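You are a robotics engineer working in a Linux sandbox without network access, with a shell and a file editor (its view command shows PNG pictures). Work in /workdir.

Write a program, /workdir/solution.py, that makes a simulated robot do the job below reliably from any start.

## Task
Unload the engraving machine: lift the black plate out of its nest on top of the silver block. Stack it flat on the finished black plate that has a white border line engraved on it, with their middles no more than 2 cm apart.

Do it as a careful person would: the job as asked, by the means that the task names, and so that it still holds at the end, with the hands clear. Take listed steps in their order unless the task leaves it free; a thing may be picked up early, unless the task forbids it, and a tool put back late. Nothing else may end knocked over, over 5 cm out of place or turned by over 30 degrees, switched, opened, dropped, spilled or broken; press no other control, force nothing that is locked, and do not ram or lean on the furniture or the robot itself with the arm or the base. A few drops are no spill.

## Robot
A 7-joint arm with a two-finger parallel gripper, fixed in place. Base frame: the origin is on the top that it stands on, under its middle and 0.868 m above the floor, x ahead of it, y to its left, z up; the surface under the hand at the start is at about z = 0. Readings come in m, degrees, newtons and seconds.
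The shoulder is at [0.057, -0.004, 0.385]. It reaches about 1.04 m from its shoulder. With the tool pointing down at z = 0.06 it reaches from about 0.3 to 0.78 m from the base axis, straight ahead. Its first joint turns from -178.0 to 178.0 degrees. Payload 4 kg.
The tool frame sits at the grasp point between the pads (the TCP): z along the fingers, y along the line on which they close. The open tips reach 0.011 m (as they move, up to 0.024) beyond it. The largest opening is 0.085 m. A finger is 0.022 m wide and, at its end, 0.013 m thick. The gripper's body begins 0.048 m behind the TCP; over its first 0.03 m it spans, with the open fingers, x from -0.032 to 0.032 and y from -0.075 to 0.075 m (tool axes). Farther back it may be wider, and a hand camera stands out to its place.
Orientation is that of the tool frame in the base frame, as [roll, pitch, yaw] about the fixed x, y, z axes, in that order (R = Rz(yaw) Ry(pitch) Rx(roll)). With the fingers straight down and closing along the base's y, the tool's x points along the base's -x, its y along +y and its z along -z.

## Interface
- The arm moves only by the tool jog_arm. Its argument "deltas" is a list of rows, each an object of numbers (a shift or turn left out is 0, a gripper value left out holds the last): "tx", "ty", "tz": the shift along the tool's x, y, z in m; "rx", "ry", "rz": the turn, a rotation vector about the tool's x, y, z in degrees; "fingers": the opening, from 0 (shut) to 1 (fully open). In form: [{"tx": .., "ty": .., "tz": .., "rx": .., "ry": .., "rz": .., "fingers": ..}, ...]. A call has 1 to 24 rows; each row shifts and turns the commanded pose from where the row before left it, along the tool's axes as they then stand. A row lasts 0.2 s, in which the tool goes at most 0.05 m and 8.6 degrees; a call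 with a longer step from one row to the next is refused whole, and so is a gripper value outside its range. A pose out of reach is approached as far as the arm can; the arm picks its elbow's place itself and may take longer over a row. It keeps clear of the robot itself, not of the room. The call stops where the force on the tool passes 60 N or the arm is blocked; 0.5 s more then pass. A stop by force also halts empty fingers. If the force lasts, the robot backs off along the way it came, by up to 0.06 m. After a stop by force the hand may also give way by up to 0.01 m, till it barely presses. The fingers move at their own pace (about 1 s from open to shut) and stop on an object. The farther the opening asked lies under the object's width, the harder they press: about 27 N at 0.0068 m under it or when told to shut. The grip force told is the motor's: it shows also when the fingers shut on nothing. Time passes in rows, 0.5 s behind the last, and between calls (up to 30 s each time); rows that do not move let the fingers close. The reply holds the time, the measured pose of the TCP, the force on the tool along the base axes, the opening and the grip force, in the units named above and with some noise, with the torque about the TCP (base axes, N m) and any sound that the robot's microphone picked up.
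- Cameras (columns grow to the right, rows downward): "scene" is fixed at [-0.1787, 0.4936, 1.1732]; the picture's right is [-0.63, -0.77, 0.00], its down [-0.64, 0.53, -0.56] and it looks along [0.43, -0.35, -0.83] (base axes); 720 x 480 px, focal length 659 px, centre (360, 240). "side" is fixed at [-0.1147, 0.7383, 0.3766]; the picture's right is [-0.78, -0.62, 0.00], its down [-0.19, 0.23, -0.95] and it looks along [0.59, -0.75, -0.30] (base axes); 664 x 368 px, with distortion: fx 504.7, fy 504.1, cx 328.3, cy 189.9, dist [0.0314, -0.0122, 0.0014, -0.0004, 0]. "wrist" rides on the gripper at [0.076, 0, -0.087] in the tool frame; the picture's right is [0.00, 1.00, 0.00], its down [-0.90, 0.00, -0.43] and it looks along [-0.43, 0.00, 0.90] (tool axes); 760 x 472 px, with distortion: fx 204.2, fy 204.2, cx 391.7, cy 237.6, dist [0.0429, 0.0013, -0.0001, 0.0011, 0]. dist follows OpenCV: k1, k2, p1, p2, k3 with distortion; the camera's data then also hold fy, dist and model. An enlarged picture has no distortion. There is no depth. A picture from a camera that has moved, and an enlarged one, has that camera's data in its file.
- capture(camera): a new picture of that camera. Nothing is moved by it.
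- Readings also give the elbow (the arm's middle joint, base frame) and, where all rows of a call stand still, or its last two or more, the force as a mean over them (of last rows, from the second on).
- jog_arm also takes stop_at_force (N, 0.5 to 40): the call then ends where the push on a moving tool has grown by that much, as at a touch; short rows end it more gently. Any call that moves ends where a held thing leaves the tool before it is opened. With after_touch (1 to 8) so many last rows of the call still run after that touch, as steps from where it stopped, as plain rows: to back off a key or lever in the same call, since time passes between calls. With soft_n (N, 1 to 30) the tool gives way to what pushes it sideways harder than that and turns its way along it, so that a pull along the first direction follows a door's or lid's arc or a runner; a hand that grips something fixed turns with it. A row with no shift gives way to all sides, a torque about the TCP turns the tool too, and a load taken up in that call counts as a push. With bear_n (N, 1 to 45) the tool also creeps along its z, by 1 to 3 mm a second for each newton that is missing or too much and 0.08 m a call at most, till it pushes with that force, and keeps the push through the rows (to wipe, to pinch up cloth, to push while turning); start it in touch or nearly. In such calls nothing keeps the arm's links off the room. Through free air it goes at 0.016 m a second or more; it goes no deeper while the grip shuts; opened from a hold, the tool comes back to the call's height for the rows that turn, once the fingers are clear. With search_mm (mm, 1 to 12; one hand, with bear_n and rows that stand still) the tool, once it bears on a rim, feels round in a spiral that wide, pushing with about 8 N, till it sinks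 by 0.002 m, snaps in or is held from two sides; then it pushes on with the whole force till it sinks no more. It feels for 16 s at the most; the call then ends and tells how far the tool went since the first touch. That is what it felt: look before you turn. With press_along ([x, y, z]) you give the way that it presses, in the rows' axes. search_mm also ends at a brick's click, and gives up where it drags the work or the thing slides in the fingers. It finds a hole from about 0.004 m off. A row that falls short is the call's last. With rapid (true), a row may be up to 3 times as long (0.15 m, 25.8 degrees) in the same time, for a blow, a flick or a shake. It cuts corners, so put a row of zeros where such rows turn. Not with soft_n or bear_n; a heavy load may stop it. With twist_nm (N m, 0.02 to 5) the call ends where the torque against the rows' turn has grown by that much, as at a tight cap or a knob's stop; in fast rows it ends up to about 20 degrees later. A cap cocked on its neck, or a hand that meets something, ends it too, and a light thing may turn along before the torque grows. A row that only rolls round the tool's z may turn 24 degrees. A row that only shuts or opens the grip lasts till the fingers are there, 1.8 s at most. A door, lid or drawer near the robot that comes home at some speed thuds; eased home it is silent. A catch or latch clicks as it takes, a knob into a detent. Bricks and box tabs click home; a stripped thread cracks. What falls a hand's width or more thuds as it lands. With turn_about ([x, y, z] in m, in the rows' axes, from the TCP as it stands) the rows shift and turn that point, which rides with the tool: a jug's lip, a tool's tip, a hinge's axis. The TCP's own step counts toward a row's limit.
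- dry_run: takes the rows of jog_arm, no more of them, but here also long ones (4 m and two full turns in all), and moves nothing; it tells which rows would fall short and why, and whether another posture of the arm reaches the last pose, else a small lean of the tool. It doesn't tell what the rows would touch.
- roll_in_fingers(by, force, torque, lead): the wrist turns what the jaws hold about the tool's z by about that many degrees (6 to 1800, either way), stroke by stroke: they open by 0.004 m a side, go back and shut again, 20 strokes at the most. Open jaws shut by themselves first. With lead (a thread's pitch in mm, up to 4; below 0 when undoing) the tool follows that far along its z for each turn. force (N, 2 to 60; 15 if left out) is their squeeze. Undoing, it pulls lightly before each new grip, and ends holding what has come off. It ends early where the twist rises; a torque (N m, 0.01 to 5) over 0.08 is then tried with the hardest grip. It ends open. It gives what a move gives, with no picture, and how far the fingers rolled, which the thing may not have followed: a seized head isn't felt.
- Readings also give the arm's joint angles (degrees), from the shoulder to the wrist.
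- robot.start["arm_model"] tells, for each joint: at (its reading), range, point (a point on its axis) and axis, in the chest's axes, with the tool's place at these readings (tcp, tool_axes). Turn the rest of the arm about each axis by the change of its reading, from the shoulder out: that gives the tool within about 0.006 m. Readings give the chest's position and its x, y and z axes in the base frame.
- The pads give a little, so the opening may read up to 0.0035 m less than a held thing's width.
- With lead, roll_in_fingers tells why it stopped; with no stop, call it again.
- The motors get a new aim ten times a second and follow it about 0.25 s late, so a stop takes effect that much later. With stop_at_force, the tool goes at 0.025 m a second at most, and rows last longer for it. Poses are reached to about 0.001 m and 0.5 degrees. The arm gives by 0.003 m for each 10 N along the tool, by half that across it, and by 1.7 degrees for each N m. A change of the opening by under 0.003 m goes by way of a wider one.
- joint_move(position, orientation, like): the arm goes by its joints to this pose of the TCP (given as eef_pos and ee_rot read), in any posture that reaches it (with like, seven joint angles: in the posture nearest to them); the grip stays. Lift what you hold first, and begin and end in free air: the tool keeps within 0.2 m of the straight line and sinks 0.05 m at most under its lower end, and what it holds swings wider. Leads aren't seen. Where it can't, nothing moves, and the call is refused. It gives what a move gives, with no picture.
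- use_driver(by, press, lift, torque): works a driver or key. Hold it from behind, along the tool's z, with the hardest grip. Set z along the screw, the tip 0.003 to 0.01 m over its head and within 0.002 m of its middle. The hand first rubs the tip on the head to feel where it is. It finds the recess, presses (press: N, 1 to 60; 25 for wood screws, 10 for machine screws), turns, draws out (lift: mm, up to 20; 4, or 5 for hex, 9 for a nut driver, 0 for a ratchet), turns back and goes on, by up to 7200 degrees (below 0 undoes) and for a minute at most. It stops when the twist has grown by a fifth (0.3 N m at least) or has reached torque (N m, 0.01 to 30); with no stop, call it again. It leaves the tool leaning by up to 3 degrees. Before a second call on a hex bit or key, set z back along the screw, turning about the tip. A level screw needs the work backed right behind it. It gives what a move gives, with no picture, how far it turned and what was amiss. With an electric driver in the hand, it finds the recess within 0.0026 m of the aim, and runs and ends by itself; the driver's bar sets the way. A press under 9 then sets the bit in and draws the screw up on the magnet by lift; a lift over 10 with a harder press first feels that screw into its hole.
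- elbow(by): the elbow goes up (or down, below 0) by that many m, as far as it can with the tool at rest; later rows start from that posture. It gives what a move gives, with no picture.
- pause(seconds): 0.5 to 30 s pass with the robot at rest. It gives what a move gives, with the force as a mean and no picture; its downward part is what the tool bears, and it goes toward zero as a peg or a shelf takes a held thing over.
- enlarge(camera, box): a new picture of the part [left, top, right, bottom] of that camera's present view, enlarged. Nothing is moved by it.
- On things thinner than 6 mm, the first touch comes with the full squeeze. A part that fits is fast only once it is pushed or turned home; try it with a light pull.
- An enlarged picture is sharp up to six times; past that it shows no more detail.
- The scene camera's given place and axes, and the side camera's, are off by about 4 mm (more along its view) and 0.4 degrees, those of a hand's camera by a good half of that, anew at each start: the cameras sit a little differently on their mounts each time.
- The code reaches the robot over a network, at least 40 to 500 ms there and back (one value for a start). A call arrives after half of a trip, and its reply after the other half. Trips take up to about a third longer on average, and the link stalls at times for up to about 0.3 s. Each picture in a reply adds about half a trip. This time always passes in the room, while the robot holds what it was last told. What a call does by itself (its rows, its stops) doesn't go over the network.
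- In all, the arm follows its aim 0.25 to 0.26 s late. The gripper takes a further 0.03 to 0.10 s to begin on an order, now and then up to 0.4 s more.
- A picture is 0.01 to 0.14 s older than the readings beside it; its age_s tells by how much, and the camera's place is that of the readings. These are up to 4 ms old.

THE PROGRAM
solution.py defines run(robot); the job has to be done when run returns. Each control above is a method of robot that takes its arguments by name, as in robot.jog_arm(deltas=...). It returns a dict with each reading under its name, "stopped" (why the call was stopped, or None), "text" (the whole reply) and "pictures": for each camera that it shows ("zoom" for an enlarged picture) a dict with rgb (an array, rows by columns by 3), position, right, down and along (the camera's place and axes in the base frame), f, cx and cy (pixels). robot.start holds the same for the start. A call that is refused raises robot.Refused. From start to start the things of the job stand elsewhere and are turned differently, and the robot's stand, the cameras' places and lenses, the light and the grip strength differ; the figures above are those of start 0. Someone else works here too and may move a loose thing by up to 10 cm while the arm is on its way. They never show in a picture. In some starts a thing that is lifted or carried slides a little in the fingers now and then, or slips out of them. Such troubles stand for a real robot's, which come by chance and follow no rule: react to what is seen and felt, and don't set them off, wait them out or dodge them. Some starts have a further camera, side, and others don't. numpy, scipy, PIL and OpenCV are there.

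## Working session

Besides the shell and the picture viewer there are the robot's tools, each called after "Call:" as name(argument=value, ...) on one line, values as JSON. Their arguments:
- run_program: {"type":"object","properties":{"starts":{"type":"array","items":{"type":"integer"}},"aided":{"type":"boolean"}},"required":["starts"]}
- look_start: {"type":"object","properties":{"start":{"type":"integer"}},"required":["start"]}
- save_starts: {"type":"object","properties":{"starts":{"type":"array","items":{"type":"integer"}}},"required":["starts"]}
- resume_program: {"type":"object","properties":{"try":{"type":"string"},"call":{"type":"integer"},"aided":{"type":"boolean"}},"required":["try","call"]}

Start 0 reads:
time: 0.0
eef_pos: [0.3863, -0.297, 0.2804]
ee_rot: [-180.0, 0.0, -180.0]
contact_force: [0.8, -0.2, 0.9]
moment: [-0.01, 0.02, 0.03]
gripper_width: 0.0854
grasp_force: 0.1
joint angles: [-35.0, 25.4, 10.6, 98.8, -5.5, 56.4, -132.4]
elbow: [0.2046, -0.1078, 0.7651]
chest position: [0.0001, -0.0001, 0.3849]
chest axes: [[1.0, 0.0, 0.0], [0.0, 1.0, 0.0], [0.0, 0.0, 1.0]]
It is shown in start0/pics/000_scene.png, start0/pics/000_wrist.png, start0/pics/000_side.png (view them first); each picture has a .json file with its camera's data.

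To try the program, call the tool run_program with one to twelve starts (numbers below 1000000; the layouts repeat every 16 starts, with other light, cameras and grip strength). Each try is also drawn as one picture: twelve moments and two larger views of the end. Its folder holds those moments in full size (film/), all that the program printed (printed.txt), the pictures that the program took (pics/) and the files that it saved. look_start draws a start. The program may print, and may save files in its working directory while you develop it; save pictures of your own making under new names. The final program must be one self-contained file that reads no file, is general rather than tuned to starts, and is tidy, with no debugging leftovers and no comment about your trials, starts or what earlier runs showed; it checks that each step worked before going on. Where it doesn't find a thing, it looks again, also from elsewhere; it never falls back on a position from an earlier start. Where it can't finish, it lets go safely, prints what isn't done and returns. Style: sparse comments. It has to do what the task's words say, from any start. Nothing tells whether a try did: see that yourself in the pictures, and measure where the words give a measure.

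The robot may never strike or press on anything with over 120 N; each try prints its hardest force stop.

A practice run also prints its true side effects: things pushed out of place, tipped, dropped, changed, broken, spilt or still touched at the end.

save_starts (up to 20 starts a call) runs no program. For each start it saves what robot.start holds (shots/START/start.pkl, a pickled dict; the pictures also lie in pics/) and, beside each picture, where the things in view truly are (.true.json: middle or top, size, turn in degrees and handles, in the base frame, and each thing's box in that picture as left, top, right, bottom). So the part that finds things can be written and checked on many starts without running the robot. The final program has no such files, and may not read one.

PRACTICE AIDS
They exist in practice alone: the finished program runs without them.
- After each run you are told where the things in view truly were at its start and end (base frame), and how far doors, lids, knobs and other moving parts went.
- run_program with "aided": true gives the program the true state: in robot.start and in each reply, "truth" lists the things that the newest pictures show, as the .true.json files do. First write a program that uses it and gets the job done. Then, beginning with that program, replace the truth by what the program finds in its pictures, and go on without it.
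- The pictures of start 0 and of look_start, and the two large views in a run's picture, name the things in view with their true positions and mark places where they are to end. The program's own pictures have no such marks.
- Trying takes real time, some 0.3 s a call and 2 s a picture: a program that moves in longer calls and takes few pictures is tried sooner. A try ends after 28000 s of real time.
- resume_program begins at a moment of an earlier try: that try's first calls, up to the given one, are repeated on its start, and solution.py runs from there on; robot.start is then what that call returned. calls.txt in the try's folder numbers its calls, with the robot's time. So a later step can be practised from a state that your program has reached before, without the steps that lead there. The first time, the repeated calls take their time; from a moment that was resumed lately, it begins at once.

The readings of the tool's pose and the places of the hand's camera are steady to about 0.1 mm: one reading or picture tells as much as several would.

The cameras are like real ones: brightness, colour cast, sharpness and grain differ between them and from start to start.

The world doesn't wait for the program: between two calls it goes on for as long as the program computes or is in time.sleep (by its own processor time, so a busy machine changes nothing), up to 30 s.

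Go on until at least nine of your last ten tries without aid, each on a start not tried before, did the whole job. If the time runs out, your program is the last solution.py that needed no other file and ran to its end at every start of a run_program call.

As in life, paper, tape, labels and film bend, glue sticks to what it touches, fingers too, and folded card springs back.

```bash
cd /workdir; ls -laR . | head -60; cat start0/pics/*.json; nproc; free -g; python3 -c "import cv2, scipy, numpy; print(cv2.__version__, scipy.__version__, numpy.__version__)"
```

```text
.:
total 16
drwxr-xr-x  4 agent agent 4096 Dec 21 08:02 .
drwxr-xr-x 22 root  root  4096 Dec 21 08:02 ..
drwxr-xr-x  2 agent agent 4096 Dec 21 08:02 pics
drwxr-xr-x  3 agent agent 4096 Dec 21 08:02 start0

./pics:
total 8
drwxr-xr-x 2 agent agent 4096 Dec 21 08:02 .
drwxr-xr-x 4 agent agent 4096 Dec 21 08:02 ..

./start0:
total 12
drwxr-xr-x 3 agent agent 4096 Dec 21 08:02 .
drwxr-xr-x 4 agent agent 4096 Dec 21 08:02 ..
drwxr-xr-x 2 agent agent 4096 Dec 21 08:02 pics

./start0/pics:
total 1212
drwxr-xr-x 2 agent agent   4096 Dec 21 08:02 .
drwxr-xr-x 3 agent agent   4096 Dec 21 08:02 ..
-rw-r--r-- 1 agent agent    200 Jan  1  1970 000_scene.json
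-rw-r--r-- 1 agent agent 458703 Jan  1  1970 000_scene.png
-rw-r--r-- 1 agent agent    276 Jan  1  1970 000_side.json
-rw-r--r-- 1 agent agent 323578 Jan  1  1970 000_side.png
-rw-r--r-- 1 agent agent    275 Jan  1  1970 000_wrist.json
-rw-r--r-- 1 agent agent 436265 Jan  1  1970 000_wrist.png
{"position": [-0.1787, 0.4936, 1.1732], "right": [-0.6335, -0.7737, 0.0], "down": [-0.6415, 0.5253, -0.5591], "along": [0.4326, -0.3542, -0.8291], "f": 659.4, "cx": 360.0, "cy": 240.0, "age_s": 0.103}{"position": [-0.1147, 0.7383, 0.3766], "right": [-0.783, -0.622, 0.0], "down": [-0.1851, 0.233, -0.9547], "along": [0.5938, -0.7476, -0.2976], "f": 504.7, "cx": 328.3, "cy": 189.9, "fy": 504.1, "dist": [0.0314, -0.0122, 0.0014, -0.0004, 0], "model": "radial", "age_s": 0.102}{"position": [0.3106, -0.2964, 0.3676], "right": [0.0001, 1.0, -0.0013], "down": [0.9031, 0.0005, 0.4294], "along": [0.4294, -0.0012, -0.9031], "f": 204.2, "cx": 391.7, "cy": 237.6, "fy": 204.2, "dist": [0.0429, 0.0013, -0.0001, 0.0011, 0], "model": "radial", "age_s": 0.106}2
               total        used        free      shared  buff/cache   available
Mem:               3           0           3           0           0           3
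Swap:              0           0           0
4.12.0 1.16.1 2.3.5
```

View /workdir/start0/pics/000_scene.png

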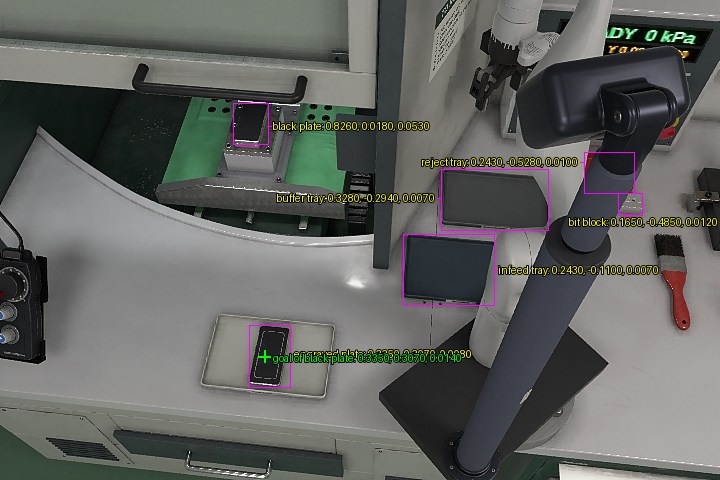

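View /workdir/start0/pics/000_wrist.png

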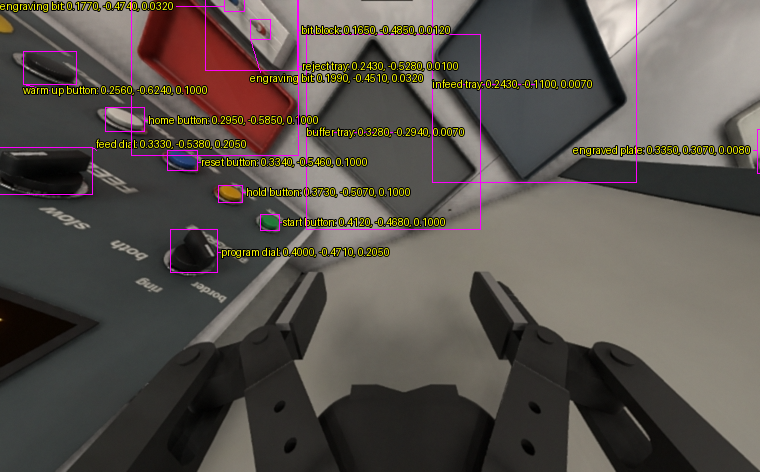

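View /workdir/start0/pics/000_side.png

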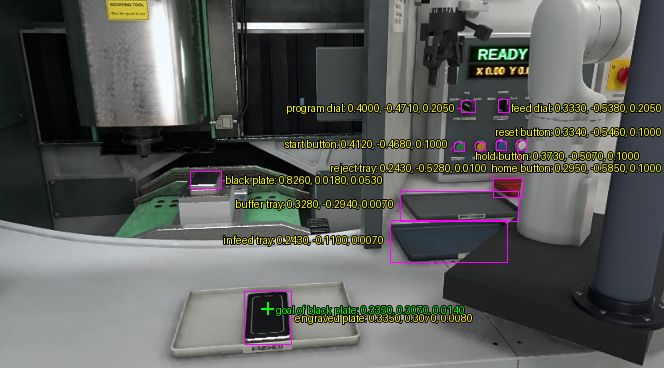

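Call:
save_starts(starts=[0,1,2,3,4,5,6,7,8,9,10,11,12,13,14,15])

```text
shots/0: start.pkl, pics/000_scene.true.json, pics/000_wrist.true.json, pics/000_side.true.json
shots/1: start.pkl, pics/000_scene.true.json, pics/000_wrist.true.json, pics/000_side.true.json
shots/2: start.pkl, pics/000_scene.true.json, pics/000_wrist.true.json, pics/000_side.true.json
shots/3: start.pkl, pics/000_scene.true.json, pics/000_wrist.true.json, pics/000_side.true.json
shots/4: start.pkl, pics/000_scene.true.json, pics/000_wrist.true.json, pics/000_side.true.json
shots/5: start.pkl, pics/000_scene.true.json, pics/000_wrist.true.json, pics/000_side.true.json
shots/6: start.pkl, pics/000_scene.true.json, pics/000_wrist.true.json, pics/000_side.true.json
shots/7: start.pkl, pics/000_scene.true.json, pics/000_wrist.true.json, pics/000_side.true.json
shots/8: start.pkl, pics/000_scene.true.json, pics/000_wrist.true.json, pics/000_side.true.json
shots/9: start.pkl, pics/000_scene.true.json, pics/000_wrist.true.json, pics/000_side.true.json
shots/10: start.pkl, pics/000_scene.true.json, pics/000_wrist.true.json, pics/000_side.true.json
shots/11: start.pkl, pics/000_scene.true.json, pics/000_wrist.true.json, pics/000_side.true.json
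shots/12: start.pkl, pics/000_scene.true.json, pics/000_wrist.true.json, pics/000_side.true.json
shots/13: start.pkl, pics/000_scene.true.json, pics/000_wrist.true.json, pics/000_side.true.json
shots/14: start.pkl, pics/000_scene.true.json, pics/000_wrist.true.json, pics/000_side.true.json
shots/15: start.pkl, pics/000_scene.true.json, pics/000_wrist.true.json, pics/000_side.true.json
```

```bash
cd /workdir; ls shots/0/pics; cat shots/0/pics/000_scene.true.json; echo; cat shots/0/pics/000_side.true.json; echo; python3 -c "
import pickle
s=pickle.load(open('shots/0/start.pkl','rb'))
for k,v in s.items():
    if k!='pictures': print(k,':',v)
for k,v in s['pictures'].items(): print(k,{a:(b if a!='rgb' else b.shape) for a,b in v.items()})
"
```

```text
000_scene.json
000_scene.png
000_scene.true.json
000_side.json
000_side.png
000_side.true.json
000_wrist.json
000_wrist.png
000_wrist.true.json
{"time_s": 0.0, "things": [{"name": "black plate", "centre": [0.826, 0.018, 0.053], "size": [0.06, 0.12, 0.007], "yaw": -135.0, "tilt": 0, "foot_top_z": [0.049, 0.056], "box": [233, 103, 268, 144]}, {"name": "engraved plate", "centre": [0.335, 0.307, 0.008], "size": [0.06, 0.12, 0.007], "yaw": -135.0, "tilt": 0, "foot_top_z": [0.004, 0.011], "box": [249, 325, 290, 387]}, {"name": "program dial", "centre": [0.4, -0.471, 0.205], "handles": [[0.396, -0.467, 0.205]], "moves": "turns", "axis": [-0.71, 0.71, 0.0], "pivot": [0.41, -0.481, 0.205], "now": 0.0, "shut_open": [0.0, -120.0]}, {"name": "start button", "centre": [0.412, -0.468, 0.1], "handles": [[0.409, -0.466, 0.1]], "moves": "slides", "axis": [0.71, -0.71, 0.0], "now": -0.0, "shut_open": [0.0, 0.004]}, {"name": "feed dial", "centre": [0.333, -0.538, 0.205], "handles": [[0.329, -0.534, 0.205]], "moves": "turns", "axis": [-0.71, 0.71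, 0.0], "pivot": [0.343, -0.548, 0.205], "now": -60.0, "shut_open": [0.0, -120.0]}, {"name": "hold button", "centre": [0.373, -0.507, 0.1], "handles": [[0.371, -0.505, 0.1]], "moves": "slides", "axis": [0.71, -0.71, 0.0], "now": -0.0, "shut_open": [0.0, 0.004]}, {"name": "buffer tray", "centre": [0.328, -0.294, 0.007], "size": [0.235, 0.15, 0.014], "yaw": -135.0, "tilt": 0, "foot_top_z": [0.0, 0.014], "box": [441, 169, 548, 230]}, {"name": "reset button", "centre": [0.334, -0.546, 0.1], "handles": [[0.332, -0.544, 0.1]], "moves": "slides", "axis": [0.71, -0.71, 0.0], "now": -0.0, "shut_open": [0.0, 0.004]}, {"name": "engraving bit", "centre": [0.199, -0.451, 0.032], "size": [0.008, 0.008, 0.052], "yaw": -135.0, "tilt": 0, "foot_top_z": [0.006, 0.058]}, {"name": "home button", "centre": [0.295, -0.585, 0.1], "handles": [[0.293, -0.583, 0.1]], "moves": "slides", "axis": [0.71, -0.71, 0.0], "now": -0.0, "shut_open": [0.0, 0.004]}, {"name": "infeed tray", "centre": [0.243, -0.11, 0.007], "size": [0.235, 0.15, 0.014], "yaw": -135.0, "tilt": 0, "foot_top_z": [0.0, 0.014], "box": [403, 234, 494, 305]}, {"name": "engraving bit", "centre": [0.177, -0.474, 0.032], "size": [0.008, 0.008, 0.052], "yaw": -135.0, "tilt": 0, "foot_top_z": [0.006, 0.058]}, {"name": "reject tray", "centre": [0.243, -0.528, 0.01], "size": [0.16, 0.1, 0.02], "yaw": -135.0, "tilt": 0, "foot_top_z": [0.0, 0.02], "box": [584, 152, 634, 193]}, {"name": "bit block", "centre": [0.165, -0.485, 0.012], "size": [0.13, 0.04, 0.024], "yaw": -135.0, "tilt": 0, "foot_top_z": [0.0, 0.024], "box": [618, 193, 642, 215]}, {"name": "warm up button", "centre": [0.256, -0.624, 0.1], "handles": [[0.254, -0.622, 0.1]], "moves": "slides", "axis": [0.71, -0.71, 0.0], "now": -0.0, "shut_open": [0.0, 0.004]}]}
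{"time_s": 0.0, "things": [{"name": "black plate", "centre": [0.826, 0.018, 0.053], "size": [0.06, 0.12, 0.007], "yaw": -135.0, "tilt": 0, "foot_top_z": [0.049, 0.056], "box": [190, 171, 221, 188]}, {"name": "engraved plate", "centre": [0.335, 0.307, 0.008], "size": [0.06, 0.12, 0.007], "yaw": -135.0, "tilt": 0, "foot_top_z": [0.004, 0.011], "box": [244, 291, 291, 344]}, {"name": "program dial", "centre": [0.4, -0.471, 0.205], "handles": [[0.396, -0.467, 0.205]], "moves": "turns", "axis": [-0.71, 0.71, 0.0], "pivot": [0.41, -0.481, 0.205], "now": 0.0, "shut_open": [0.0, -120.0], "box": [461, 100, 475, 112]}, {"name": "start button", "centre": [0.412, -0.468, 0.1], "handles": [[0.409, -0.466, 0.1]], "moves": "slides", "axis": [0.71, -0.71, 0.0], "now": -0.0, "shut_open": [0.0, 0.004], "box": [454, 142, 464, 151]}, {"name": "feed dial", "centre": [0.333, -0.538, 0.205], "handles": [[0.329, -0.534, 0.205]], "moves": "turns", "axis": [-0.71, 0.71, 0.0], "pivot": [0.343, -0.548, 0.205], "now": -60.0, "shut_open": [0.0, -120.0], "box": [498, 99, 509, 112]}, {"name": "hold button", "centre": [0.373, -0.507, 0.1], "handles": [[0.371, -0.505, 0.1]], "moves": "slides", "axis": [0.71, -0.71, 0.0], "now": -0.0, "shut_open": [0.0, 0.004], "box": [475, 142, 485, 150]}, {"name": "buffer tray", "centre": [0.328, -0.294, 0.007], "size": [0.235, 0.15, 0.014], "yaw": -135.0, "tilt": 0, "foot_top_z": [0.0, 0.014], "box": [400, 191, 518, 221]}, {"name": "reset button", "centre": [0.334, -0.546, 0.1], "handles": [[0.332, -0.544, 0.1]], "moves": "slides", "axis": [0.71, -0.71, 0.0], "now": -0.0, "shut_open": [0.0, 0.004], "box": [496, 141, 506, 150]}, {"name": "engraving bit", "centre": [0.199, -0.451, 0.032], "size": [0.008, 0.008, 0.052], "yaw": -135.0, "tilt": 0, "foot_top_z": [0.006, 0.058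]}, {"name": "home button", "centre": [0.295, -0.585, 0.1], "handles": [[0.293, -0.583, 0.1]], "moves": "slides", "axis": [0.71, -0.71, 0.0], "now": -0.0, "shut_open": [0.0, 0.004], "box": [517, 140, 526, 150]}, {"name": "infeed tray", "centre": [0.243, -0.11, 0.007], "size": [0.235, 0.15, 0.014], "yaw": -135.0, "tilt": 0, "foot_top_z": [0.0, 0.014], "box": [390, 220, 507, 262]}, {"name": "engraving bit", "centre": [0.177, -0.474, 0.032], "size": [0.008, 0.008, 0.052], "yaw": -135.0, "tilt": 0, "foot_top_z": [0.006, 0.058]}, {"name": "reject tray", "centre": [0.243, -0.528, 0.01], "size": [0.16, 0.1, 0.02], "yaw": -135.0, "tilt": 0, "foot_top_z": [0.0, 0.02], "box": [493, 178, 522, 197]}, {"name": "bit block", "centre": [0.165, -0.485, 0.012], "size": [0.13, 0.04, 0.024], "yaw": -135.0, "tilt": 0, "foot_top_z": [0.0, 0.024]}, {"name": "warm up button", "centre": [0.256, -0.624, 0.1], "handles": [[0.254, -0.622, 0.1]], "moves": "slides", "axis": [0.71, -0.71, 0.0], "now": -0.0, "shut_open": [0.0, 0.004]}]}
stopped : None
text : time: 0.0
eef_pos: [0.3863, -0.297, 0.2804]
ee_rot: [-180.0, 0.0, -180.0]
contact_force: [0.8, -0.2, 0.9]
moment: [-0.01, 0.02, 0.03]
gripper_width: 0.0854
grasp_force: 0.1
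joint angles: [-35.0, 25.4, 10.6, 98.8, -5.5, 56.4, -132.4]
elbow: [0.2046, -0.1078, 0.7651]
chest position: [0.0001, -0.0001, 0.3849]
chest axes: [[1.0, 0.0, 0.0], [0.0, 1.0, 0.0], [0.0, 0.0, 1.0]]
time : 0.0
eef_pos : [0.3863, -0.297, 0.2804]
ee_rot : [-180.0, 0.0, -180.0]
contact_force : [0.8, -0.2, 0.9]
moment : [-0.01, 0.02, 0.03]
gripper_width : 0.0854
grasp_force : 0.1
joint angles : [-35.0, 25.4, 10.6, 98.8, -5.5, 56.4, -132.4]
elbow : [0.2046, -0.1078, 0.7651]
chest position : [0.0001, -0.0001, 0.3849]
chest axes : [[1.0, 0.0, 0.0], [0.0, 1.0, 0.0], [0.0, 0.0, 1.0]]
arm_model : {'at': [-34.96, 25.36, 10.64, 98.78, -5.45, 56.35, -132.38], 'range': [[-175.0, 175.0], [-126.0, 126.0], [-175.0, 175.0], [2.0, 145.0], [-175.0, 175.0], [-117.0, 117.0], [-175.0, 175.0]], 'point': [[0.06, 0.0, -0.1283], [0.0569, -0.0044, 0.0], [0.1271, -0.0613, 0.1901], [0.2054, -0.1084, 0.3797], [0.3269, -0.232, 0.2638], [0.3864, -0.297, 0.2051], [0.3866, -0.2969, 0.0376]], 'axis': [[0.0, 0.0, 1.0], [0.573, 0.8195, 0.0], [-0.351, 0.2455, -0.9036], [0.6999, 0.7099, -0.0791], [-0.5612, 0.6149, 0.554], [0.7387, 0.674, 0.0001], [-0.0001, 0.0, 1.0]], 'slides': [False, False, False, False, False, False, False], 'tcp': [0.3866, -0.2969, -0.1044], 'tool_axes': [[-1.0, 0.0001, -0.0001], [0.0001, 1.0, 0.0], [0.0001, 0.0, -1.0]]}
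scene {'position': array([-0.1787,  0.4936,  1.1732]), 'right': array([-0.6335, -0.7737,  0.    ]), 'down': array([-0.6415,  0.5253, -0.5591]), 'along': array([ 0.4326, -0.3542, -0.8291]), 'f': 659.4, 'cx': 360.0, 'cy': 240.0, 'age_s': 0.103, 'rgb': (480, 720, 3)}
wrist {'position': array([ 0.3106, -0.2964,  0.3676]), 'right': array([ 1.0e-04,  1.0e+00, -1.3e-03]), 'down': array([9.031e-01, 5.000e-04, 4.294e-01]), 'along': array([ 0.4294, -0.0012, -0.9031]), 'f': 204.2, 'cx': 391.7, 'cy': 237.6, 'fy': 204.2, 'dist': array([ 0.0429,  0.0013, -0.0001,  0.0011,  0.    ]), 'model': 'radial', 'age_s': 0.106, 'rgb': (472, 760, 3)}
side {'position': array([-0.1147,  0.7383,  0.3766]), 'right': array([-0.783, -0.622,  0.   ]), 'down': array([-0.1851,  0.233 , -0.9547]), 'along': array([ 0.5938, -0.7476, -0.2976]), 'f': 504.7, 'cx': 328.3, 'cy': 189.9, 'fy': 504.1, 'dist': array([ 0.0314, -0.0122,  0.0014, -0.0004,  0.    ]), 'model': 'radial', 'age_s': 0.102, 'rgb': (368, 664, 3)}
```

```bash
cd /workdir; cat > ov.py <<'E'
import pickle, json, numpy as np, cv2, sys
np.set_printoptions(precision=3, suppress=True, linewidth=200)
for i in range(16):
    s=pickle.load(open(f'shots/{i}/start.pkl','rb'))
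    print(i, s['eef_pos'], s['ee_rot'], s['joint angles'], s['chest position'], list(s['pictures']), s['pictures']['scene']['position'], s['pictures']['scene']['along'], s['pictures']['scene']['f'],s['pictures']['scene']['rgb'].shape)
    seen=set()
    for c in s['pictures']:
        t=json.load(open(f'shots/{i}/pics/000_{c}.true.json'))
        for th in t['things']:
            k=(th['name'],tuple(th['centre']))
            if ('plate' in th['name'] or 'tray' in th['name'] or 'start' in th['name']) and k not in seen:
                seen.add(k)
                print('    ',th['name'],th['centre'],th.get('size'),th.get('yaw'),th.get('foot_top_z'), c)
for c in ['scene','side','wrist']:
  for g in range(4):
    ims=[]
    for i in range(4*g,4*g+4):
        s=pickle.load(open(f'shots/{i}/start.pkl','rb'))
        im=np.zeros((480,760,3),np.uint8)
        if c in s['pictures']:
            r=s['pictures'][c]['rgb'][:480,:760,::-1]; im[:r.shape[0],:r.shape[1]]=r
        cv2.putText(im,str(i),(5,30),0,1,(0,255,255),2)
        ims.append(im)
    cv2.imwrite(f'pics/ov_{c}_{g}.png',np.vstack([np.hstack(ims[:2]),np.hstack(ims[2:])]))
E
python3 ov.py
```

```text
0 [0.3863, -0.297, 0.2804] [-180.0, 0.0, -180.0] [-35.0, 25.4, 10.6, 98.8, -5.5, 56.4, -132.4] [0.0001, -0.0001, 0.3849] ['scene', 'wrist', 'side'] [-0.179  0.494  1.173] [ 0.433 -0.354 -0.829] 659.4 (480, 720, 3)
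     black plate [0.826, 0.018, 0.053] [0.06, 0.12, 0.007] -135.0 [0.049, 0.056] scene
     engraved plate [0.335, 0.307, 0.008] [0.06, 0.12, 0.007] -135.0 [0.004, 0.011] scene
     start button [0.412, -0.468, 0.1] None None None scene
     buffer tray [0.328, -0.294, 0.007] [0.235, 0.15, 0.014] -135.0 [0.0, 0.014] scene
     infeed tray [0.243, -0.11, 0.007] [0.235, 0.15, 0.014] -135.0 [0.0, 0.014] scene
     reject tray [0.243, -0.528, 0.01] [0.16, 0.1, 0.02] -135.0 [0.0, 0.02] scene
1 [0.4029, 0.3649, 0.3319] [180.0, 0.0, 180.0] [43.1, 29.6, -5.6, 81.0, 3.0, 69.5, 130.9] [0.0, -0.0, 0.3849] ['scene', 'wrist', 'side'] [-0.069  0.515  0.738] [ 0.552 -0.447 -0.704] 609.1 (480, 720, 3)
     black plate [0.79, -0.017, 0.053] [0.06, 0.12, 0.007] -135.0 [0.049, 0.056] scene
     engraved plate [0.296, 0.268, 0.008] [0.06, 0.12, 0.007] -135.0 [0.004, 0.011] scene
     outfeed tray [0.296, 0.268, 0.007] [0.235, 0.15, 0.014] -135.0 [0.0, 0.014] scene
2 [0.387, -0.2964, 0.2804] [-180.0, 0.0, -180.0] [-34.9, 25.4, 10.6, 98.8, -5.5, 56.4, -132.5] [0.0, -0.0001, 0.3847] ['scene', 'wrist', 'side'] [-0.067  0.633  0.65 ] [ 0.535 -0.614 -0.58 ] 540.9 (480, 720, 3)
     black plate [0.826, 0.018, 0.053] [0.06, 0.12, 0.007] -135.0 [0.049, 0.056] scene
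     engraved plate [0.338, 0.31, 0.008] [0.06, 0.12, 0.007] -135.0 [0.004, 0.011] scene
     start button [0.412, -0.468, 0.1] None None None scene
     buffer tray [0.331, -0.291, 0.007] [0.235, 0.15, 0.014] -135.0 [0.0, 0.014] scene
     infeed tray [0.246, -0.107, 0.007] [0.235, 0.15, 0.014] -135.0 [0.0, 0.014] scene
     reject tray [0.246, -0.525, 0.01] [0.16, 0.1, 0.02] -135.0 [0.0, 0.02] scene
3 [0.3904, 0.3778, 0.2645] [180.0, 0.0, 180.0] [46.7, 33.6, -3.1, 87.3, 2.0, 59.1, 129.7] [-0.0, -0.0, 0.3849] ['scene', 'wrist', 'side'] [-0.133  0.467  0.768] [ 0.588 -0.372 -0.718] 610.6 (480, 720, 3)
     black plate [0.79, -0.017, 0.053] [0.06, 0.12, 0.007] -135.0 [0.049, 0.056] scene
     engraved plate [0.242, 0.252, 0.008] [0.06, 0.12, 0.007] -135.0 [0.004, 0.011] scene
     outfeed tray [0.242, 0.252, 0.007] [0.235, 0.15, 0.014] -135.0 [0.0, 0.014] scene
4 [0.3822, 0.3068, 0.2913] [-180.0, 0.0, 180.0] [37.7, 25.4, -8.2, 96.6, 4.1, 58.3, 132.8] [0.0001, 0.0001, 0.3846] ['scene', 'wrist', 'side'] [0.517 0.746 0.753] [-0.142 -0.702 -0.698] 650.7 (480, 720, 3)
     black plate [0.79, -0.017, 0.053] [0.06, 0.12, 0.007] -135.0 [0.049, 0.056] scene
     engraved plate [0.304, 0.276, 0.008] [0.06, 0.12, 0.007] -135.0 [0.004, 0.011] scene
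     outfeed tray [0.304, 0.276, 0.007] [0.235, 0.15, 0.014] -135.0 [0.0, 0.014] scene
5 [0.354, 0.1276, 0.2409] [-180.0, 0.0, 180.0] [78.1, 33.3, 78.5, 125.1, -41.0, 55.2, -155.4] [-0.0, -0.0, 0.3848] ['scene', 'wrist', 'side'] [0.152 0.588 0.866] [ 0.183 -0.554 -0.812] 613.4 (480, 720, 3)
     black plate [0.79, -0.017, 0.053] [0.06, 0.12, 0.007] -135.0 [0.049, 0.056] scene
     engraved plate [0.245, 0.25, 0.008] [0.06, 0.12, 0.007] -135.0 [0.004, 0.011] scene
     outfeed tray [0.245, 0.25, 0.007] [0.235, 0.15, 0.014] -135.0 [0.0, 0.014] scene
     infeed tray [0.153, -0.167, 0.007] [0.235, 0.15, 0.014] -135.0 [0.0, 0.014] scene
6 [0.4171, 0.3269, 0.2639] [-180.0, 0.0, 180.0] [37.4, 31.9, -7.6, 91.1, 4.8, 57.4, 133.6] [0.0002, -0.0001, 0.3851] ['scene', 'wrist', 'side'] [0.27  0.819 0.616] [ 0.152 -0.823 -0.548] 639.1 (480, 720, 3)
     black plate [0.826, 0.018, 0.053] [0.06, 0.12, 0.007] -135.0 [0.049, 0.056] scene
     engraved plate [0.321, 0.245, 0.008] [0.06, 0.12, 0.007] -135.0 [0.004, 0.011] scene
     outfeed tray [0.321, 0.245, 0.007] [0.235, 0.15, 0.014] -135.0 [0.0, 0.014] scene
7 [0.4249, 0.2285, 0.2947] [180.0, 0.0, 180.0] [14.4, 25.4, -24.8, 98.5, 12.1, 58.8, 136.6] [0.0, 0.0, 0.3848] ['scene', 'wrist', 'side'] [0.164 1.171 0.82 ] [ 0.187 -0.805 -0.562] 659.4 (480, 720, 3)
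     black plate [0.861, 0.054, 0.053] [0.06, 0.12, 0.007] -135.0 [0.049, 0.056] scene
     engraved plate [0.297, 0.339, 0.008] [0.06, 0.12, 0.007] -135.0 [0.004, 0.011] scene
     outfeed tray [0.297, 0.339, 0.007] [0.235, 0.15, 0.014] -135.0 [0.0, 0.014] scene
8 [0.3361, 0.1689, 0.2568] [180.0, 0.0, 180.0] [7.9, 17.0, -28.7, 120.7, 11.5, 44.9, 136.3] [0.0001, 0.0, 0.3847] ['scene', 'wrist', 'side'] [-0.001  0.682  0.675] [ 0.494 -0.569 -0.657] 566.0 (480, 720, 3)
     black plate [0.861, 0.124, 0.053] [0.06, 0.12, 0.007] -135.0 [0.049, 0.056] scene
     engraved plate [0.355, 0.397, 0.008] [0.06, 0.12, 0.007] -135.0 [0.004, 0.011] scene
     infeed tray [0.263, -0.02, 0.007] [0.235, 0.15, 0.014] -135.0 [0.0, 0.014] scene
     outfeed tray [0.355, 0.397, 0.007] [0.235, 0.15, 0.014] -135.0 [0.0, 0.014] scene
9 [0.4125, -0.1838, 0.3238] [-180.0, 0.0, -180.0] [-1.6, 18.5, 34.5, 103.2, -11.8, 61.9, -139.7] [0.0001, 0.0002, 0.3849] ['scene', 'wrist', 'side'] [-0.061  0.497  0.748] [ 0.537 -0.453 -0.712] 595.0 (480, 720, 3)
     black plate [0.861, 0.054, 0.053] [0.06, 0.12, 0.007] -135.0 [0.049, 0.056] scene
     engraved plate [0.358, 0.33, 0.008] [0.06, 0.12, 0.007] -135.0 [0.004, 0.011] scene
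     start button [0.447, -0.433, 0.1] None None None scene
     buffer tray [0.351, -0.271, 0.007] [0.235, 0.15, 0.014] -135.0 [0.0, 0.014] scene
     infeed tray [0.267, -0.087, 0.007] [0.235, 0.15, 0.014] -135.0 [0.0, 0.014] scene
10 [0.3852, 0.2885, 0.2805] [-180.0, 0.0, 180.0] [33.5, 25.2, -11.2, 99.5, 5.7, 55.8, 133.1] [0.0, -0.0, 0.3848] ['scene', 'wrist', 'side'] [0.031 0.467 0.897] [ 0.303 -0.41  -0.86 ] 649.3 (480, 720, 3)
     black plate [0.79, -0.017, 0.053] [0.06, 0.12, 0.007] -135.0 [0.049, 0.056] scene
     engraved plate [0.235, 0.26, 0.008] [0.06, 0.12, 0.007] -135.0 [0.004, 0.011] scene
     outfeed tray [0.235, 0.26, 0.007] [0.235, 0.15, 0.014] -135.0 [0.0, 0.014] scene
11 [0.3143, 0.4461, 0.2361] [180.0, 0.0, -180.0] [56.5, 37.2, -6.0, 86.9, 4.3, 56.1, 116.3] [0.0002, -0.0, 0.3848] ['scene', 'wrist', 'side'] [-0.031  0.644  0.644] [ 0.47  -0.659 -0.587] 531.8 (480, 720, 3)
     black plate [0.79, -0.017, 0.053] [0.06, 0.12, 0.007] -135.0 [0.049, 0.056] scene
     engraved plate [0.306, 0.278, 0.008] [0.06, 0.12, 0.007] -135.0 [0.004, 0.011] scene
     outfeed tray [0.306, 0.278, 0.007] [0.235, 0.15, 0.014] -135.0 [0.0, 0.014] scene
12 [0.2841, 0.3277, 0.3212] [180.0, 0.0, -180.0] [51.4, 17.4, -5.3, 102.5, 1.8, 60.2, 122.7] [0.0001, -0.0, 0.3847] ['scene', 'wrist', 'side'] [0.476 0.652 0.825] [-0.13  -0.564 -0.816] 632.6 (480, 720, 3)
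     black plate [0.755, -0.053, 0.053] [0.06, 0.12, 0.007] -135.0 [0.049, 0.056] scene
     engraved plate [0.255, 0.227, 0.008] [0.06, 0.12, 0.007] -135.0 [0.004, 0.011] scene
     outfeed tray [0.255, 0.227, 0.007] [0.235, 0.15, 0.014] -135.0 [0.0, 0.014] scene
13 [0.386, 0.2876, 0.2806] [180.0, 0.0, -180.0] [33.3, 25.2, -11.2, 99.5, 5.7, 55.8, 133.3] [-0.0001, -0.0001, 0.3849] ['scene', 'wrist', 'side'] [0.505 1.073 0.906] [-0.09  -0.773 -0.628] 659.4 (480, 720, 3)
     black plate [0.79, -0.017, 0.053] [0.06, 0.12, 0.007] -135.0 [0.049, 0.056] scene
     engraved plate [0.301, 0.272, 0.008] [0.06, 0.12, 0.007] -135.0 [0.004, 0.011] scene
     outfeed tray [0.301, 0.272, 0.007] [0.235, 0.15, 0.014] -135.0 [0.0, 0.014] scene
14 [0.4024, 0.2677, 0.2804] [-180.0, 0.0, -180.0] [33.1, 24.9, -6.7, 99.6, 3.4, 55.7, 138.9] [-0.0001, -0.0001, 0.3848] ['scene', 'wrist', 'side'] [0.531 0.721 0.745] [-0.193 -0.71  -0.677] 640.6 (480, 720, 3)
     black plate [0.755, -0.053, 0.053] [0.06, 0.12, 0.007] -135.0 [0.049, 0.056] scene
     engraved plate [0.255, 0.227, 0.008] [0.06, 0.12, 0.007] -135.0 [0.004, 0.011] scene
     outfeed tray [0.255, 0.227, 0.007] [0.235, 0.15, 0.014] -135.0 [0.0, 0.014] scene
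15 [0.3863, 0.2875, 0.2807] [180.0, 0.0, 180.0] [33.3, 25.2, -11.2, 99.5, 5.7, 55.8, 133.3] [-0.0, 0.0002, 0.3846] ['scene', 'wrist', 'side'] [0.322 0.66  0.828] [ 0.037 -0.55  -0.834] 659.4 (480, 720, 3)
     black plate [0.79, -0.017, 0.053] [0.06, 0.12, 0.007] -135.0 [0.049, 0.056] scene
     engraved plate [0.301, 0.272, 0.008] [0.06, 0.12, 0.007] -135.0 [0.004, 0.011] scene
     outfeed tray [0.301, 0.272, 0.007] [0.235, 0.15, 0.014] -135.0 [0.0, 0.014] scene
```

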